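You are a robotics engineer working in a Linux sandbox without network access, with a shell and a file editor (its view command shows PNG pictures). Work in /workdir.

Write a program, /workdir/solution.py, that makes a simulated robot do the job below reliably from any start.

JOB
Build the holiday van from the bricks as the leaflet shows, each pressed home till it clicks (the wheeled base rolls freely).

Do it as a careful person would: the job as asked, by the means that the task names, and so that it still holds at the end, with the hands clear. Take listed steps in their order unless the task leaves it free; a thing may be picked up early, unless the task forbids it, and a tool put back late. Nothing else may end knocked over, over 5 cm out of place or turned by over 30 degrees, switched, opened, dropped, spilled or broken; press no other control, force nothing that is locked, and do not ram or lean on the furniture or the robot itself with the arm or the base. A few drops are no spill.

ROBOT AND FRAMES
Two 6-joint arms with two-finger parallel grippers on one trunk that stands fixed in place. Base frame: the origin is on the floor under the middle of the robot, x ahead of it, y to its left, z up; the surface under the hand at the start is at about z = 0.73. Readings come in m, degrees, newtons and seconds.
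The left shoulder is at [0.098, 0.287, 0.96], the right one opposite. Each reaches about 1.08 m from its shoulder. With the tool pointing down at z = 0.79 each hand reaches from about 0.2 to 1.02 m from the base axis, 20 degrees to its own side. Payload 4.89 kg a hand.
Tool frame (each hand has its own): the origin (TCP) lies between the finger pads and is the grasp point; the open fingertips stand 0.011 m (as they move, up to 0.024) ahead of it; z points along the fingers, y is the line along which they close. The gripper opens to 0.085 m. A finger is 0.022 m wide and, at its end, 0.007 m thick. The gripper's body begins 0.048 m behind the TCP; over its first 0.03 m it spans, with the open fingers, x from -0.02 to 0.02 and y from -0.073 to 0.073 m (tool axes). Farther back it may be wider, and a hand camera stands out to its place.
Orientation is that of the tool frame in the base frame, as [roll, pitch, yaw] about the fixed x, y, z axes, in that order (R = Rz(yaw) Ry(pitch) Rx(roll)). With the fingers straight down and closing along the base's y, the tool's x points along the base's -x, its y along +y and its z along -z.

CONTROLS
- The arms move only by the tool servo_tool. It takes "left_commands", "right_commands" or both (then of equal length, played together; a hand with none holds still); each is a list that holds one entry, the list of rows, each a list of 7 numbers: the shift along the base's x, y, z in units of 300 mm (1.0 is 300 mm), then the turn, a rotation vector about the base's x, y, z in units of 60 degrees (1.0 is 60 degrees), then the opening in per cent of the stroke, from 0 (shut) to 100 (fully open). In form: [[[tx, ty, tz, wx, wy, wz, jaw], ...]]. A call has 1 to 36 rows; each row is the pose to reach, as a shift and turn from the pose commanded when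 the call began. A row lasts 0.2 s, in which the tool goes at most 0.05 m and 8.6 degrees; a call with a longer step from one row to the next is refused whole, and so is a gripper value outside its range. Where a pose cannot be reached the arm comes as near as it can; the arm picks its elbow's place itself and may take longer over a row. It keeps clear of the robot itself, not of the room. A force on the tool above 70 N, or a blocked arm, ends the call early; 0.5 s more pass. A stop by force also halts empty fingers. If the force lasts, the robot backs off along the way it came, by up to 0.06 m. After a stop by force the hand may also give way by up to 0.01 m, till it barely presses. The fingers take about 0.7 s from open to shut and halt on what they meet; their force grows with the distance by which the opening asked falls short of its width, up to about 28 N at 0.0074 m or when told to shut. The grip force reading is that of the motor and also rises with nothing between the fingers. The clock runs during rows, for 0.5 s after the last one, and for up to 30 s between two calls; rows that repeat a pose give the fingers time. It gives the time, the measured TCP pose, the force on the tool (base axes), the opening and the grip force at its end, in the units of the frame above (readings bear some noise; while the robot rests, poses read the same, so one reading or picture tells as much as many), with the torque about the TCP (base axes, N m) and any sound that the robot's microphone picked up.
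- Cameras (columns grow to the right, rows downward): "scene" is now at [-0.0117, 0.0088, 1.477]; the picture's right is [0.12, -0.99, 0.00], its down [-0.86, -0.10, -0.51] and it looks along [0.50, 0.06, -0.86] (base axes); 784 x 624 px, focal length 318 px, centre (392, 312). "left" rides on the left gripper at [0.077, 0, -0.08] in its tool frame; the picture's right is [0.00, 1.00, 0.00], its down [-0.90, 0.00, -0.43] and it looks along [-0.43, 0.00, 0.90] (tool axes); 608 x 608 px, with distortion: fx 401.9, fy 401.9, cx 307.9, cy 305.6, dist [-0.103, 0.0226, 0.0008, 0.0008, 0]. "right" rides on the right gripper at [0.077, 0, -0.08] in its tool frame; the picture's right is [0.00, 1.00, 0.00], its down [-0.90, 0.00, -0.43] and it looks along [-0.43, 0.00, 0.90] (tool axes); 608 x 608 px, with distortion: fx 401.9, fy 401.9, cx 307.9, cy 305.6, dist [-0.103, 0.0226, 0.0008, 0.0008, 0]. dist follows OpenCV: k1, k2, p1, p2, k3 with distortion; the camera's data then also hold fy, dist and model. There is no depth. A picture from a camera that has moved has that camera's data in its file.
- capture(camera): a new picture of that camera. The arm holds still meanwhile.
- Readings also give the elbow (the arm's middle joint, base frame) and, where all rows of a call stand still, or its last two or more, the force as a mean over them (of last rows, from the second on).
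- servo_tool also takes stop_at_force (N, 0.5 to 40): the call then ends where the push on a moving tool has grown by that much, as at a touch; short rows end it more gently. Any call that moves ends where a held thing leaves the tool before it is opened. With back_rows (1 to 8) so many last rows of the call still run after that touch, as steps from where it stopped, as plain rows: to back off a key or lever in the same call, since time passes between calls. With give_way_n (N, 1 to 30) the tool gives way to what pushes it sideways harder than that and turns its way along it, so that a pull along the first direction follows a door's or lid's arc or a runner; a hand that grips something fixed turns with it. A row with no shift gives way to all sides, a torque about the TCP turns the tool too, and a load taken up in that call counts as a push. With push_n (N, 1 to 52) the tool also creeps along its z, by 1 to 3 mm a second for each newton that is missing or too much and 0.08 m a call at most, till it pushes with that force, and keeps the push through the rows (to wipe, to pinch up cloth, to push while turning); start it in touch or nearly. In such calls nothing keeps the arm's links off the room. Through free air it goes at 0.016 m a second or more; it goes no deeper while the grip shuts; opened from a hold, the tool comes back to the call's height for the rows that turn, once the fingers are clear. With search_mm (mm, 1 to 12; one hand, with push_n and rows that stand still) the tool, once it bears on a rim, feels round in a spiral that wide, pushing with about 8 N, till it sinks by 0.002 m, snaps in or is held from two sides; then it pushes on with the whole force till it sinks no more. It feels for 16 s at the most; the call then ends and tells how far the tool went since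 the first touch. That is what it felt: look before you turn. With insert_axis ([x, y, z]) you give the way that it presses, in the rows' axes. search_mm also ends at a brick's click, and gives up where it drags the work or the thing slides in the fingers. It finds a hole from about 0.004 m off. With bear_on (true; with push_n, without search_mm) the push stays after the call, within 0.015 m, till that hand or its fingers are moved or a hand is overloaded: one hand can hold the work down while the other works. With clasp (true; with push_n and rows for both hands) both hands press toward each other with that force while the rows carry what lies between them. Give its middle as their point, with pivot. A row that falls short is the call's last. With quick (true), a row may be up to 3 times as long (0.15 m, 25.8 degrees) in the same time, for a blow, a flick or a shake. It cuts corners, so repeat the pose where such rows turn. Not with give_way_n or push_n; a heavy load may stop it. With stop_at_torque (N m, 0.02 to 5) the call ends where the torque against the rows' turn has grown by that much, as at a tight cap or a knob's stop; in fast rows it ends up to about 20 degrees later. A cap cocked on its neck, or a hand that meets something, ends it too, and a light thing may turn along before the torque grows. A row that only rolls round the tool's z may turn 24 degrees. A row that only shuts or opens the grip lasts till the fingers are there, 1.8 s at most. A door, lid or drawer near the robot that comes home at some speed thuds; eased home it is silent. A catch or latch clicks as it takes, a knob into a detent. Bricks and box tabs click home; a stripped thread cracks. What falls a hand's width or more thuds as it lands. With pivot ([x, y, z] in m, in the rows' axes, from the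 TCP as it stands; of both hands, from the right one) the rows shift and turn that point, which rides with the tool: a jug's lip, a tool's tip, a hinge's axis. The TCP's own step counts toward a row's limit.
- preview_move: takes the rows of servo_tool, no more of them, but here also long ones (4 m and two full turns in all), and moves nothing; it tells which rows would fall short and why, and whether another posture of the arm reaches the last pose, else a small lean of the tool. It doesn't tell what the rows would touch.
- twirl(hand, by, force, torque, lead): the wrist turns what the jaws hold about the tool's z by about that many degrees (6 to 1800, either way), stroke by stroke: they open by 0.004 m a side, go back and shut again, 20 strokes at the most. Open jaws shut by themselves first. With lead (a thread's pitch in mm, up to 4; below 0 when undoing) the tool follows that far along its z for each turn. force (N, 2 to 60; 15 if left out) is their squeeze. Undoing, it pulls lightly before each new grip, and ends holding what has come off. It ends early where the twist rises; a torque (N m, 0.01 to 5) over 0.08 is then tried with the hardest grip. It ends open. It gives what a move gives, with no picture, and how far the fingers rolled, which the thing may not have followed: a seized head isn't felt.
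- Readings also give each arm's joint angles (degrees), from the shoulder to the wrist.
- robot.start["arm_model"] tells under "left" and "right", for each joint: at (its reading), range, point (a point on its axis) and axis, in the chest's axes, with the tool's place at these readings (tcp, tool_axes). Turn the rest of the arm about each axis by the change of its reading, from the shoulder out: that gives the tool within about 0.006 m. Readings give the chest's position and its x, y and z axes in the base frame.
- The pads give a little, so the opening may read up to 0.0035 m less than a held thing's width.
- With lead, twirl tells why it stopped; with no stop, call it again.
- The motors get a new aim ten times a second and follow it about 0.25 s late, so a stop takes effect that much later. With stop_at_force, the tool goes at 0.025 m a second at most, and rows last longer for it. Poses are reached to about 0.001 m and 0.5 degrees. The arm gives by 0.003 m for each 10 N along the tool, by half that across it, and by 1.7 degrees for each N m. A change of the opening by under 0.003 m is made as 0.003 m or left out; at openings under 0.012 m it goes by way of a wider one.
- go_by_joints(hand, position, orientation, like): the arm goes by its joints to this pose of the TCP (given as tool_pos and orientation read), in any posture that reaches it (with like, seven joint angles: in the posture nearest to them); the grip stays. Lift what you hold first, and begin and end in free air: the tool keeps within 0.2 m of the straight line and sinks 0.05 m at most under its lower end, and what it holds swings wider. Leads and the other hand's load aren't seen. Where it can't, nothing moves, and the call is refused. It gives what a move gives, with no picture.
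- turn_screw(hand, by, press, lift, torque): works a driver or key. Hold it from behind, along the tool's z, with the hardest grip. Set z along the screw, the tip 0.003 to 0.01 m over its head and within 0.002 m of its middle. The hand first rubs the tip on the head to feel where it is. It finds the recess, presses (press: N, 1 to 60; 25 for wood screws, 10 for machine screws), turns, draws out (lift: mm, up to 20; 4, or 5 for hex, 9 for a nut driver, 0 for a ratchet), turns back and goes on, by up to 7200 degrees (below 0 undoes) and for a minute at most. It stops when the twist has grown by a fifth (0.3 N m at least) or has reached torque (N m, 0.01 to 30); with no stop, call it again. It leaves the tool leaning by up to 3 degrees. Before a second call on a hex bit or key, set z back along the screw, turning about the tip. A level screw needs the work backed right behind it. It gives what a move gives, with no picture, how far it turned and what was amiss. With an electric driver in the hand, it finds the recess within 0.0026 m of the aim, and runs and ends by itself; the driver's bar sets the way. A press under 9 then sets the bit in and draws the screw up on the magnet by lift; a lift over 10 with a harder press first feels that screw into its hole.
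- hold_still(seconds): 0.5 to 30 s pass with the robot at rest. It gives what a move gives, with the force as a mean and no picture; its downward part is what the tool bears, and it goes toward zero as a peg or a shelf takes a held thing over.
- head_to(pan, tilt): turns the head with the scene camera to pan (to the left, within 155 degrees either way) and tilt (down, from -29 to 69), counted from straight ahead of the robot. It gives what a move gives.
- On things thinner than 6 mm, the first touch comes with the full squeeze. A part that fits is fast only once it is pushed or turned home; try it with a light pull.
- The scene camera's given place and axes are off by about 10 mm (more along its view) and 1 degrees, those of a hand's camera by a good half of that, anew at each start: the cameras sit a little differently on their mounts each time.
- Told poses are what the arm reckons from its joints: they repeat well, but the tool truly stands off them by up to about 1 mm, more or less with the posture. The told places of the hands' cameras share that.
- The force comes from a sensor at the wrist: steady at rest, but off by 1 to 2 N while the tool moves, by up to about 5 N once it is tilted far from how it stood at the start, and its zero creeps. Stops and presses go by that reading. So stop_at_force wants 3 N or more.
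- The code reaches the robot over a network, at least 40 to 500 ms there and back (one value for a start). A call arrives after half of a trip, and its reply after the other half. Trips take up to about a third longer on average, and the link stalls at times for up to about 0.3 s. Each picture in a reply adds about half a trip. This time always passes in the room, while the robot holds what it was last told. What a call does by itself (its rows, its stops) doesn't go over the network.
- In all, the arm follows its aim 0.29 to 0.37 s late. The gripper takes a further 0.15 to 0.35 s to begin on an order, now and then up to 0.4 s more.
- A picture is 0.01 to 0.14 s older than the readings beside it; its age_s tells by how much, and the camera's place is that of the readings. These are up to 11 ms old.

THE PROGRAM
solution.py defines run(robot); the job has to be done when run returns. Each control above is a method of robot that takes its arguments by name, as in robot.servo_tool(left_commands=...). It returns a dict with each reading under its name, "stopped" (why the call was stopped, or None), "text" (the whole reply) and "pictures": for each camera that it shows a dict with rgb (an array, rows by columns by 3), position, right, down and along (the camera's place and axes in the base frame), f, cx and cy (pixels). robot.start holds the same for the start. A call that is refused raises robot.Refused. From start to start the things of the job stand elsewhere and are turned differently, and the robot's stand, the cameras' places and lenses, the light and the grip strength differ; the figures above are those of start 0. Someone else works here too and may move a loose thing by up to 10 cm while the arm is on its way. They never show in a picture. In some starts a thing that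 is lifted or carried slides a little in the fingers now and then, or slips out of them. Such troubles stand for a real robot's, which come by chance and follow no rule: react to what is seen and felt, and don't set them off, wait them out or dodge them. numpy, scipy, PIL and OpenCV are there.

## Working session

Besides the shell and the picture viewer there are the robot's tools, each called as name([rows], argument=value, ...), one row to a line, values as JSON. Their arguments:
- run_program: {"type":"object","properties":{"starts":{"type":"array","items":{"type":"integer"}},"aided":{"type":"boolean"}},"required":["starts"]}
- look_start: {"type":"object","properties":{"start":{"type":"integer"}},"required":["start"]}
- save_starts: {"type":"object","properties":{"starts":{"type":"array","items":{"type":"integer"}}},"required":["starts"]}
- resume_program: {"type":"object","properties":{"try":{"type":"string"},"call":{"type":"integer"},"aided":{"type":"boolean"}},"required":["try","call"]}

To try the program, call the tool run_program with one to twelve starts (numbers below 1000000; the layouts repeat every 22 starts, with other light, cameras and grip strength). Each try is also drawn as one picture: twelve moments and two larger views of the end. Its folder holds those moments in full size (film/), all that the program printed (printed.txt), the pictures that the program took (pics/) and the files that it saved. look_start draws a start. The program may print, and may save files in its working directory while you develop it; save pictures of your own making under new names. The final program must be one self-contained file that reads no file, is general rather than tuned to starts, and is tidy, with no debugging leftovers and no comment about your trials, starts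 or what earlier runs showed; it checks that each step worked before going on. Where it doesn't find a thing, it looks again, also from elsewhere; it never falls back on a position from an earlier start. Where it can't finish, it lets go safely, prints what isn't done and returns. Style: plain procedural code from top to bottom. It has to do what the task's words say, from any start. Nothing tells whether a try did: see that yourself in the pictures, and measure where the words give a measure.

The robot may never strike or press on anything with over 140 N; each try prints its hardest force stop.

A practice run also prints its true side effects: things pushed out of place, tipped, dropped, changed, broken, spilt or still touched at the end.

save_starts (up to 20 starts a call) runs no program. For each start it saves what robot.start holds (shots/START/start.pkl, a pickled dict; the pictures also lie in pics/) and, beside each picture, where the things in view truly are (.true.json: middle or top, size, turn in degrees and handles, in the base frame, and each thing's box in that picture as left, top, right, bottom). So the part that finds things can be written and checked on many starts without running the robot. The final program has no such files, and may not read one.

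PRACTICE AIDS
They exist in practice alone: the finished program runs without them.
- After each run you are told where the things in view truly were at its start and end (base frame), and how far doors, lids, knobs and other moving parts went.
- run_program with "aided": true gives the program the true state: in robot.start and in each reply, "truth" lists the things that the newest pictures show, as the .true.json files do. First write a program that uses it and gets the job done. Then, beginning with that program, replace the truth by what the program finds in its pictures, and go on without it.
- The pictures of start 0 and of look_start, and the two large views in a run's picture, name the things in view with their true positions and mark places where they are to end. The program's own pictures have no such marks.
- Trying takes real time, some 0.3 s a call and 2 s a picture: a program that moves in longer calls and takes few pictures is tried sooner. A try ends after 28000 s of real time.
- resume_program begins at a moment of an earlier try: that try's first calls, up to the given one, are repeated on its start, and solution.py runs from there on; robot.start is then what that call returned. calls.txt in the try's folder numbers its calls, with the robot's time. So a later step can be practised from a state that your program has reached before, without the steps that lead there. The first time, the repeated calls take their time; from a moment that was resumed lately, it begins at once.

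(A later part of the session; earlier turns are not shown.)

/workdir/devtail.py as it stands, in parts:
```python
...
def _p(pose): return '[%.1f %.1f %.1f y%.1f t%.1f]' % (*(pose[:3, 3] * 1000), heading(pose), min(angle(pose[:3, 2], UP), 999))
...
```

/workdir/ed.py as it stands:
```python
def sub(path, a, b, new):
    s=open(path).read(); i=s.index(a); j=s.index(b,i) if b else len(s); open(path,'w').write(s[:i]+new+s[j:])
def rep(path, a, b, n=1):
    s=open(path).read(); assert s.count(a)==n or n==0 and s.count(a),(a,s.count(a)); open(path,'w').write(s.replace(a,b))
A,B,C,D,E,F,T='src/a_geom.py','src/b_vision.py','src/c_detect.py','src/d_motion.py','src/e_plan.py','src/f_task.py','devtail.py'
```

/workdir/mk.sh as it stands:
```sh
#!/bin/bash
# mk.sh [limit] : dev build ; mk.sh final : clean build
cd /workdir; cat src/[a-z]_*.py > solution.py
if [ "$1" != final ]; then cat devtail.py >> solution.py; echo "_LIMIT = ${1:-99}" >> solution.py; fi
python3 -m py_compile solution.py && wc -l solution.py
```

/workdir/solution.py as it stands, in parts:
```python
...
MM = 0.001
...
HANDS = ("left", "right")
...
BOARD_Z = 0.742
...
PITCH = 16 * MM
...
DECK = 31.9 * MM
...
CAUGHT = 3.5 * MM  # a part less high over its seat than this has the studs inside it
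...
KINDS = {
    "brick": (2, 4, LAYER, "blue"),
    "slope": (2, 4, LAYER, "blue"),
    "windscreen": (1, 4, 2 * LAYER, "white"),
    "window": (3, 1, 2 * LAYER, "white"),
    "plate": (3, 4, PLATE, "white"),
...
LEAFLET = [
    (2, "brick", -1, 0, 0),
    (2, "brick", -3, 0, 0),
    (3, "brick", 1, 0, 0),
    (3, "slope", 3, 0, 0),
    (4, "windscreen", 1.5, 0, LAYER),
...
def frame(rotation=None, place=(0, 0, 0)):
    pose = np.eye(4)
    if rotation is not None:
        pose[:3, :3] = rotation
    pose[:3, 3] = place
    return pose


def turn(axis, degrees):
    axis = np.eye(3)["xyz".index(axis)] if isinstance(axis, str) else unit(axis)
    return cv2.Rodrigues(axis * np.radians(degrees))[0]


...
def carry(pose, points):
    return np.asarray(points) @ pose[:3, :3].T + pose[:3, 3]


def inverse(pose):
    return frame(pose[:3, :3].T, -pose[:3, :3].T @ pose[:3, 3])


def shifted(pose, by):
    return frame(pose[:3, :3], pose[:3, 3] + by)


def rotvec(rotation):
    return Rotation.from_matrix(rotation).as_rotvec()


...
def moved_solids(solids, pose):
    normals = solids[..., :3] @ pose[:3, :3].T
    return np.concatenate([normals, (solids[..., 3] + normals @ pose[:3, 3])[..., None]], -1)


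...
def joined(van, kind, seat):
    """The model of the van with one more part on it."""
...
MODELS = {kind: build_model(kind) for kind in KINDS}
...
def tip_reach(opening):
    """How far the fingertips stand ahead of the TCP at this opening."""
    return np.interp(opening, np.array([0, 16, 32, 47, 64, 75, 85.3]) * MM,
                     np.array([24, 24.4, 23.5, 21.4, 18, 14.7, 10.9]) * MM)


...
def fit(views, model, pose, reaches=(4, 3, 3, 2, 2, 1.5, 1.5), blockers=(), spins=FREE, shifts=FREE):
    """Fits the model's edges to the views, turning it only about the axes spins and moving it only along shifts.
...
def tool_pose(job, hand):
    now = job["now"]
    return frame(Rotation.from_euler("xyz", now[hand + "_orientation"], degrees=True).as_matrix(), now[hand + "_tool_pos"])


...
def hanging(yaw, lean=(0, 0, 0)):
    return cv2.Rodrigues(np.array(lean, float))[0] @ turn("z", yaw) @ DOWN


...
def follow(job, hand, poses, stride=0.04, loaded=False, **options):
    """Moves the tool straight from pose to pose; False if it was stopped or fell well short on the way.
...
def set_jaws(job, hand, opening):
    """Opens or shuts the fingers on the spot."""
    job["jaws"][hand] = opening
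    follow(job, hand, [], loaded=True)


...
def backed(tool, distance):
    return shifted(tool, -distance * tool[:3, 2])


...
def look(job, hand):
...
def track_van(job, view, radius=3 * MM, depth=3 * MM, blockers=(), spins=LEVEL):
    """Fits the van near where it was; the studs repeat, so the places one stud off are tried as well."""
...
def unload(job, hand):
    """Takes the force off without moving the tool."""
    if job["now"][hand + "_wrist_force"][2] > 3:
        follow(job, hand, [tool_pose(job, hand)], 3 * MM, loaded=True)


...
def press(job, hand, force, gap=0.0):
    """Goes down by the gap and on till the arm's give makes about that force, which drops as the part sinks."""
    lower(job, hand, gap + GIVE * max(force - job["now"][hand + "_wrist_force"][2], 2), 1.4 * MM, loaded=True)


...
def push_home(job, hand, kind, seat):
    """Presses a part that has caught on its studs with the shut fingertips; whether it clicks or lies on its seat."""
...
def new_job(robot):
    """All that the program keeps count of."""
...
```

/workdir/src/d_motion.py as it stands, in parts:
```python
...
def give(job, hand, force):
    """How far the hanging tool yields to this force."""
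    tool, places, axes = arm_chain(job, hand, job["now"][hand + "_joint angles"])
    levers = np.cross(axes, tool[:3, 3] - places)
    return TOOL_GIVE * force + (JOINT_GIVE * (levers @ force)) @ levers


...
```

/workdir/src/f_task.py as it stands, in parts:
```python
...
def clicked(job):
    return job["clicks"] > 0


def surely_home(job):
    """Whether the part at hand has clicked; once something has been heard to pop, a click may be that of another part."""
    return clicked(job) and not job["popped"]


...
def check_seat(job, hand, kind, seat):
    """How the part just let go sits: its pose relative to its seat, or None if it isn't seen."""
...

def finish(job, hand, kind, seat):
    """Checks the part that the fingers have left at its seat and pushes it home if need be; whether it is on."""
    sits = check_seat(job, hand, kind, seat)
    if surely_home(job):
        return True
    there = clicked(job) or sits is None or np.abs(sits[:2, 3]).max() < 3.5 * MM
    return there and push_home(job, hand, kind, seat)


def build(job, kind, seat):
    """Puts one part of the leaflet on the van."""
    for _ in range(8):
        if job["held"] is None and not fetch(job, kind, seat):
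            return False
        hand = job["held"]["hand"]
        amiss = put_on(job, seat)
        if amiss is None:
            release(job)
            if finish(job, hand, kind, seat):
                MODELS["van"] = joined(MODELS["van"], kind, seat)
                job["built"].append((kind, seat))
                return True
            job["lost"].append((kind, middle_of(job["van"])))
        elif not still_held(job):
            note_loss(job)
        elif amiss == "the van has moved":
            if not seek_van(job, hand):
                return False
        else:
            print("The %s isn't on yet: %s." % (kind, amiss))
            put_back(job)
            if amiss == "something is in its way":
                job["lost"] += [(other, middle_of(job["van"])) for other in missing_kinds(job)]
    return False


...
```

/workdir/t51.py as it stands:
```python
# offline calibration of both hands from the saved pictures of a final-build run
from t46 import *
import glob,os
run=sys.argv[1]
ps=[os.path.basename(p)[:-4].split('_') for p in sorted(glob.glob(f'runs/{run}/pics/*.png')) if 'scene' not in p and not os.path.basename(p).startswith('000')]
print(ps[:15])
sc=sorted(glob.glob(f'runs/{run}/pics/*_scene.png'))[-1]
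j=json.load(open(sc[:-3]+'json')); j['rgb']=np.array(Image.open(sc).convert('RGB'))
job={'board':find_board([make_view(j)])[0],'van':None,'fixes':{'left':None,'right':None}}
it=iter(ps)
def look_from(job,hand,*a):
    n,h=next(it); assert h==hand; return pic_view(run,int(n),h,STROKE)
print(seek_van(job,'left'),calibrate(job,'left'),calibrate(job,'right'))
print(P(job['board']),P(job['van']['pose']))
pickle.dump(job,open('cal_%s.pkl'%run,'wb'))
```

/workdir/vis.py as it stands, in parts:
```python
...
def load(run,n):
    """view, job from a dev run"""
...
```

```bash
cd /workdir && sed -i 's/^print(seek_van/import vis; vis.look_from=look_from\nprint(seek_van/' t51.py && python t51.py 028_start192 && cat > mkexp.py <<'E'
# mkexp.py BODYFILE : dev build for resuming a final-build try of start 192
import sys,pickle,subprocess
job=pickle.load(open('cal_028_start192.pkl','rb'))
subprocess.run(['./mk.sh'])
open('solution.py','a').write('''
def _job(robot, k, van):
    now = robot.hold_still(seconds=0.5)
    st = %r
    class R: start = dict(now, **st)
    job = new_job(R); job['robot'] = robot
    job['fixes'] = {h: np.array(f) for h, f in %r.items()}
    job['board'] = np.array(%r); job['board'][2, 3] = BOARD_Z
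    for _, kind, a, l, h in LEAFLET[:k]:
        seat = frame(None, (a * PITCH, l * PITCH, DECK + h))
        MODELS['van'] = joined(MODELS['van'], kind, seat); job['built'].append((kind, seat))
    job['van'] = {'kind': 'van', 'pose': van}
    job['jaws'] = {h: now[h + '_opening'] for h in HANDS}
    return job
def _seat(i):
    _, kind, a, l, h = LEAFLET[i]
    return kind, frame(None, (a * PITCH, l * PITCH, DECK + h))
def _lean(job, hand, kind, seat, tag):
    view = look(job, hand)
    ok = track_van(job, view, 7 * MM, 6 * MM, blockers=[moved_solids(MODELS[kind]['solids'], job['van']['pose'] @ seat)])
    pose = job['van']['pose'] @ seat
    van = moved_solids(MODELS['van']['bodies'], job['van']['pose'])
    g = max((fit([view], MODELS[kind], pose @ frame(turn('x', r)), blockers=[van]) for r in (-2, 0, 2)), key=lambda f: f['support'])
    rel = inverse(pose) @ g['pose']
    print(tag, ok, _p(job['van']['pose']), 'top', (carry(rel, (0, 0, KINDS[kind][2])) - (0, 0, KINDS[kind][2])) * 1e3, 'rot', np.degrees(rotvec(rel[:3, :3])), 's%%.2f' %% g['support'], 'clicks', job['clicks'])
''' % ({'arm_model': pickle.load(open('shots/16/start.pkl','rb'))['arm_model']}, {h: f.tolist() for h, f in job['fixes'].items()}, job['board'].tolist()) + open(sys.argv[1]).read())
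E
cat > x1.py <<'E'
def run(robot):
    job = _job(robot, 6, frame(turn('z', -92), (0.616, 0.124, BOARD_Z)))
    kind, seat = _seat(6)
    _lean(job, 'left', kind, seat, 'before')
    print(push_home(job, 'left', kind, seat))
    _lean(job, 'left', kind, seat, 'after')
    job['clicks'] = 0
    print(push_home(job, 'left', kind, seat))
    _lean(job, 'left', kind, seat, 'again')
E
python - <<'E'
import pickle
a=pickle.load(open('/workdir/shots/16/start.pkl','rb'))['arm_model']; b=pickle.load(open('/workdir/shots/38/start.pkl','rb'))['arm_model']
print(type(a['left']['point']), a['left']['point'][0], b['left']['point'][0], a['left']['at'], b['left']['at'])
E
python mkexp.py x1.py && python -m py_compile solution.py
```

```text
[['006', 'left'], ['009', 'left'], ['011', 'left'], ['014', 'left'], ['016', 'left'], ['019', 'left'], ['023', 'left'], ['027', 'right'], ['030', 'right'], ['032', 'right'], ['035', 'right'], ['037', 'right'], ['041', 'right'], ['045', 'left'], ['047', 'left']]
True True True
[540.0 10.0 742.0 y0.0 t0.0] [615.6 122.3 741.6 y89.4 t0.0]
<class 'list'> [0.06, 0.42, 0.0] [0.06, 0.42, 0.0] [-4.29, 9.24, 0.0, 95.35, 104.6, 89.97, -4.29] [8.98, 12.94, 0.0, 94.66, 107.59, 90.0, 8.96]
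2059 solution.py
```

resume_program(try="028_start192", call=237)

```text
start 192: the program ran to its end; ended at 477 s after 21 calls; force stops 0; side effects: none; picture: runs/029_start192/film.png
truly, at the start (base frame, m): dark grey wheeled base middle [0.616, 0.122, 0.76], turned -90.0 degrees; blue two-by-four brick middle [0.524, -0.087, 0.754], turned -5.0 degrees; blue two-by-four brick middle [0.427, 0.365, 0.754], turned -36.0 degrees; blue two-by-four brick middle [0.563, 0.264, 0.754], turned -163.0 degrees; blue two-by-four sloped brick middle [0.541, -0.251, 0.754], turned 88.0 degrees; blue two-by-four brick middle [0.532, 0.425, 0.753], turned 102.0 degrees; white one-by-four window frame middle [0.489, 0.258, 0.763], turned -101.0 degrees; white one-by-three window frame middle [0.438, 0.015, 0.763], turned -71.0 degrees; white one-by-three window frame middle [0.454, 0.294, 0.763], turned -94.0 degrees; blue two-by-four brick middle [0.404, -0.378, 0.754], turned 111.0 degrees; white three-by-four building plate middle [0.39, 0.1, 0.747], turned 180.0 degrees; white three-by-four building plate middle [0.418, -0.203, 0.747], turned 51.0 degrees; red two-by-two brick middle [0.57, -0.362, 0.754], turned 116.0 degrees; yellow two-by-two brick middle [0.452, 0.124, 0.754], turned -85.0 degrees; green round brick middle [0.436, -0.067, 0.754], turned 80.0 degrees; toy wheel middle [0.656, 0.171, 0.756], turned to -0.0 degrees (shut 0.0, open 360.0)
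truly, at the end (base frame, m): dark grey wheeled base middle [0.617, 0.116, 0.76], turned -92.0 degrees; blue two-by-four brick middle [0.618, 0.164, 0.786], turned -2.0 degrees; blue two-by-four brick middle [0.616, 0.1, 0.786], turned 178.0 degrees; blue two-by-four brick middle [0.617, 0.132, 0.786], turned -2.0 degrees; blue two-by-four sloped brick middle [0.615, 0.068, 0.786], turned -92.0 degrees; blue two-by-four brick middle [0.618, 0.164, 0.805], turned 178.0 degrees; white one-by-four window frame middle [0.616, 0.092, 0.815], turned 178.0 degrees; white one-by-three window frame middle [0.641, 0.124, 0.815], turned -92.0 degrees; white one-by-three window frame middle [0.454, 0.294, 0.763], turned -94.0 degrees; blue two-by-four brick middle [0.404, -0.378, 0.754], turned 111.0 degrees; white three-by-four building plate middle [0.39, 0.1, 0.747], turned 180.0 degrees; white three-by-four building plate middle [0.418, -0.203, 0.747], turned 51.0 degrees; red two-by-two brick middle [0.57, -0.362, 0.754], turned 116.0 degrees; yellow two-by-two brick middle [0.452, 0.124, 0.754], turned -85.0 degrees; green round brick middle [0.436, -0.067, 0.754], turned 80.0 degrees; toy wheel middle [0.658, 0.164, 0.756], turned to 29.6 degrees (shut 0.0, open 360.0)
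truly, parts that move: toy wheel turns from 0 (shut) to 360 (open) degrees: -0 at the start, -0 to 29.8 on the way, 29.6 at the end
before True [616.8 117.7 742.9 y-91.9 t0.0] top [0.37 0.54 0.92] rot [-1.64 -0.71 -0.12] s0.88 clicks 0
True
after True [616.8 117.5 742.6 y-91.9 t0.0] top [0.51 0.07 1.22] rot [-0.87 -1.06 -0.18] s0.86 clicks 1
True
again True [616.8 116.5 742.6 y-91.9 t0.0] top [0.34 0.11 0.76] rot [-1.19 -0.63 -0.17] s0.89 clicks 0
```

```bash
cd /workdir && grep -E "loaded|^ *[0-9]+ +[0-9]+ +\. l" runs/029_start192/log.txt | cut -c10-150 | head -12
cat > x2.py <<'E'
def run(robot):
    job = _job(robot, 6, frame(turn('z', -92), (0.616, 0.120, BOARD_Z)))
    kind, seat = _seat(6)
    _lean(job, 'left', kind, seat, 'before')
    print(push_home(job, 'left', kind, seat))
    _lean(job, 'left', kind, seat, 'after')
    job['clicks'] = 0
    hand = 'left'
    for side in (1, 2, 3):
        place = (0, 0, MODELS[kind]["high"][2] + tip_reach(0))
        home = max((job["van"]["pose"] @ seat @ frame(hanging(facing), place) for facing in (0, 180)), key=lambda pose: pose[:3, 0] @ tool_pose(job, hand)[:3, 0])
        set_jaws(job, hand, 0)
        follow(job, hand, [backed(home, 0.02), backed(home, CAUGHT + 2 * MM)], 4 * MM, stop_at_force=6)
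        press(job, hand, 18); press(job, hand, 28)
        follow(job, hand, [shifted(job['aims'][hand], -side * MM * job['van']['pose'][:3, 1])], 0.7 * MM, loaded=True)
        print(side, job['now']['left_wrist_force'])
        unload(job, hand)
        follow(job, hand, [backed(home, 0.035)], 0.01)
        set_jaws(job, hand, 0.07)
        _lean(job, 'left', kind, seat, 'side %d' % side)
E
python mkexp.py x2.py && python -m py_compile solution.py
```

```text
  . l 1  [641.9 124.5 888.8 y-92.6 t179.6] [0. 0. 0.] F [-0.4, 0.1, -0.3] w0.0 t443 
  . l 8 {'stop_at_force': 6} [640.6 123.8 865.6 y-92.1 t179.9] [-0.41 -0.58 -0.55] F [0.1, 0.1, 0.2] w0.0 t445 
  . l 7  [639.7 124.3 860.4 y-92.1 t179.8] [-0.07 -0.14  2.65] F [-1.9, 0.6, 7.6] w0.0 t447 
  . l 8  [639.2 123.9 860.0 y-92.1 t179.2] [ 0.97 -0.93 11.69] F [-3.4, 0.6, 26.2] w0.0 t450 heard: click 
  . l 5  [639.0 124.0 860.2 y-92.1 t179.3] [-0.2  0.1  0.2] F [0.1, 0.0, 0.7] w0.0 t451 
  . l 5  [640.4 124.6 895.9 y-92.1 t179.7] [-0.61  0.22  0.25] F [0.2, -0.2, -0.8] w0.0 t453 
  . l 1  [640.4 124.6 895.9 y-92.1 t179.7] [-0.37  0.13  0.15] F [0.3, -0.2, -0.2] w70.3 t455 
  . l 1  [640.4 124.6 895.9 y-92.1 t179.7] [-0.37  0.13  0.15] F [-0.3, 0.2, 0.0] w0.0 t457 
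  . l 9 {'stop_at_force': 6} [641.4 123.9 866.4 y-92.1 t179.8] [ 0.32 -0.3   0.5 ] F [-0.4, 0.2, -0.1] w0.0 t460 
  . l 8  [640.3 123.8 860.3 y-92.1 t179.7] [ 0.19 -0.57  2.52] F [0.9, 0.2, 6.2] w0.0 t462 
  . l 9  [640.2 124.2 860.1 y-92.1 t179.3] [ 1.27 -0.61 12.29] F [-0.8, 0.1, 27.7] w0.0 t465 
  . l 5  [640.2 124.2 860.0 y-92.1 t179.1] [ 2.04 -0.77 16.96] F [-2.5, -0.1, 36.0] w0.0 t467 
2059 solution.py
```

resume_program(try="028_start192", call=247)

```text
start 192: the program ran to its end; ended at 529 s after 38 calls; force stops 0; side effects: none; picture: runs/030_start192/film.png
truly, at the start (base frame, m): dark grey wheeled base middle [0.616, 0.122, 0.76], turned -90.0 degrees; blue two-by-four brick middle [0.524, -0.087, 0.754], turned -5.0 degrees; blue two-by-four brick middle [0.427, 0.365, 0.754], turned -36.0 degrees; blue two-by-four brick middle [0.563, 0.264, 0.754], turned -163.0 degrees; blue two-by-four sloped brick middle [0.541, -0.251, 0.754], turned 88.0 degrees; blue two-by-four brick middle [0.532, 0.425, 0.753], turned 102.0 degrees; white one-by-four window frame middle [0.489, 0.258, 0.763], turned -101.0 degrees; white one-by-three window frame middle [0.438, 0.015, 0.763], turned -71.0 degrees; white one-by-three window frame middle [0.454, 0.294, 0.763], turned -94.0 degrees; blue two-by-four brick middle [0.404, -0.378, 0.754], turned 111.0 degrees; white three-by-four building plate middle [0.39, 0.1, 0.747], turned 180.0 degrees; white three-by-four building plate middle [0.418, -0.203, 0.747], turned 51.0 degrees; red two-by-two brick middle [0.57, -0.362, 0.754], turned 116.0 degrees; yellow two-by-two brick middle [0.452, 0.124, 0.754], turned -85.0 degrees; green round brick middle [0.436, -0.067, 0.754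], turned 80.0 degrees; toy wheel middle [0.656, 0.171, 0.756], turned to -0.0 degrees (shut 0.0, open 360.0)
truly, at the end (base frame, m): dark grey wheeled base middle [0.617, 0.113, 0.76], turned -92.0 degrees; blue two-by-four brick middle [0.618, 0.161, 0.786], turned -2.0 degrees; blue two-by-four brick middle [0.616, 0.097, 0.786], turned 178.0 degrees; blue two-by-four brick middle [0.617, 0.129, 0.786], turned -2.0 degrees; blue two-by-four sloped brick middle [0.615, 0.065, 0.786], turned -92.0 degrees; blue two-by-four brick middle [0.618, 0.161, 0.805], turned 178.0 degrees; white one-by-four window frame middle [0.616, 0.089, 0.815], turned 178.0 degrees; white one-by-three window frame middle [0.641, 0.121, 0.815], turned -92.0 degrees; white one-by-three window frame middle [0.454, 0.294, 0.763], turned -94.0 degrees; blue two-by-four brick middle [0.404, -0.378, 0.754], turned 111.0 degrees; white three-by-four building plate middle [0.39, 0.1, 0.747], turned 180.0 degrees; white three-by-four building plate middle [0.418, -0.203, 0.747], turned 51.0 degrees; red two-by-two brick middle [0.57, -0.362, 0.754], turned 116.0 degrees; yellow two-by-two brick middle [0.452, 0.124, 0.754], turned -85.0 degrees; green round brick middle [0.436, -0.067, 0.754], turned 80.0 degrees; toy wheel middle [0.658, 0.161, 0.756], turned to 41.8 degrees (shut 0.0, open 360.0)
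truly, parts that move: toy wheel turns from 0 (shut) to 360 (open) degrees: -0 at the start, -0 to 41.9 on the way, 41.8 at the end
before True [617.1 115.8 742.7 y-91.9 t0.0] top [0.27 1.65 0.99] rot [-2.95 -0.67 -0.15] s0.77 clicks 0
True
after True [617.1 114.7 742.8 y-91.9 t0.0] top [0.34 0.37 1.06] rot [-1.64 -0.82  0.02] s0.87 clicks 1
1 [-2.1, 0.3, 27.6]
side 1 True [617.1 114.1 742.8 y-91.9 t0.0] top [0.22 0.15 0.69] rot [-1.13 -0.69 -0.03] s0.90 clicks 0
2 [1.9, 0.4, 27.1]
side 2 True [617.0 114.1 742.8 y-91.9 t0.0] top [ 0.21 -0.19  0.84] rot [-1.51 -0.89  0.04] s0.87 clicks 0
3 [4.8, 0.1, 23.8]
side 3 True [617.1 113.4 742.6 y-91.9 t0.0] top [ 0.29 -1.01  0.88] rot [ 1.66 -0.51  0.  ] s0.87 clicks -1
```

```bash
cd /workdir && python - <<'E'
exec(open('ed.py').read())
sub(F,'def finish(job, hand, kind, seat):','def build(job, kind, seat):','''def finish(job, hand, kind, seat):
    """Checks the part that the fingers have left at its seat and pushes it home if need be; whether it is on.

    A click between two calls goes unheard. So a part counts as home without
    one, too, if it lies on its seat and three hard pushes bring no click.
    """
    for _ in range(3):
        sits = check_seat(job, hand, kind, seat)
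        if surely_home(job):
            return True
        if not clicked(job) and sits is not None and np.abs(sits[:2, 3]).max() > 3.5 * MM:
            return False
        seated = push_home(job, hand, kind, seat)
        if seated and clicked(job):
            break
    return seated


''')
E
cat > t52.py <<'E'
# per run: how each part got home
import re,glob,sys,numpy as np
tot=dict(parts=0,noclick=0,push=0,pop=0,looks=0); lat=[]; roll=[]
for d in sorted(sum([glob.glob('runs/%s_*'%p) for p in sys.argv[1:]],[])):
    L=open(d+'/log.txt').read(); parts=re.split(r'#### BUILD (\d+)',L); out=[]
    for i in range(1,len(parts),2):
        s=parts[i+1]; c=len(re.findall('click',s)); p=len(re.findall('> push_home',s)); pop=len(re.findall(r'heard.*pop',s)); m=len(re.findall('= measure',s))
        Fs=[eval(x) for l in s.split('\n') if 'click' in l for x in re.findall(r'F (\[[^\]]*\])',l)]
        out.append('%d%s%s%s'%(m,'p'*p,'!' if c==0 else 'c'*(c-1),'POP'*pop))
        tot['parts']+=1; tot['noclick']+=c==0; tot['push']+=p; tot['pop']+=pop; tot['looks']+=m
    F=np.array([eval(x) for x in re.findall(r'F (\[[^\]]*\])',L)]); H=F[F[:,2]>15]; lat+=list(np.linalg.norm(H[:,:2],axis=1)/H[:,2])
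    print(d[5:],' '.join(out),'| maxF %.0f'%F[:,2].max())
print(tot,'side/axial %.2f +- %.2f, 95%%: %.2f'%(np.mean(lat),np.std(lat),np.percentile(lat,95)))
E
python t52.py 023; python t52.py 021 022 | grep -E "!|POP|side"; ./mk.sh
```

```text
023_start132 3 3 4 4 3 14 3 3 4 9p 6p 3 3 3 | maxF 34
023_start133 3 4 4 4 5 4 3 4 3 5p 8p 4 5 3 | maxF 37
023_start134 3 4 4 3 2 4 5 3 4 7p 6p 2 3 3 | maxF 40
023_start135 4 3 3 3 2 5 3 3 4 6p 7p 3 3 3 | maxF 35
023_start136 5p 4 4 5p! 2 5p 3 4 5 8p 6p 3 2 3 | maxF 54
023_start143 4 3 3 3 3 4 3 5 8 6p 5 8 3 3 | maxF 34
023_start145 4 3 3 4 3 6 3 3 4 6p 6p 3 3 3 | maxF 37
023_start149 4 4 4 4 3 3 4 3 3 6p 6p 4 8 6p | maxF 36
023_start150 3 3 3 3 2 3 4 3 9 6p 5 2 5 3 | maxF 34
023_start151 4 3 3 4 2 4 3 3 4 6p 5 4 2 3 | maxF 33
023_start152 4 3 4 5p 3 3 3 3 5p 6p 5p 3 4 3 | maxF 44
023_start153 5 4 4 5p 3 5p 3 3 3 9p 5p 2 3 6p | maxF 45
{'parts': 168, 'noclick': 1, 'push': 30, 'pop': 0, 'looks': 683} side/axial 0.19 +- 0.07, 95%: 0.29
021_start106 6p! 3 3 4 4 4 3 3 5 6p 6p 3 3 4 | maxF 54
021_start97 3 3 6p! 4 2 5 3 3 3 6p 4 3 3 3 | maxF 55
022_start112 6 5p! 4 4 3 3 3 3 4 6p 5 3 3 3 | maxF 52
022_start123 3 3 3 5p 3 10p 3 0! | maxF 46
022_start128 4 3 3 3 2 2pPOP 18!POP | maxF 53
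022_start129 12p 3 4 4 2 6p! 3 3 4 6p 5 2 3 3 | maxF 52
{'parts': 323, 'noclick': 6, 'push': 51, 'pop': 2, 'looks': 1281} side/axial 0.20 +- 0.07, 95%: 0.29
2068 solution.py
```

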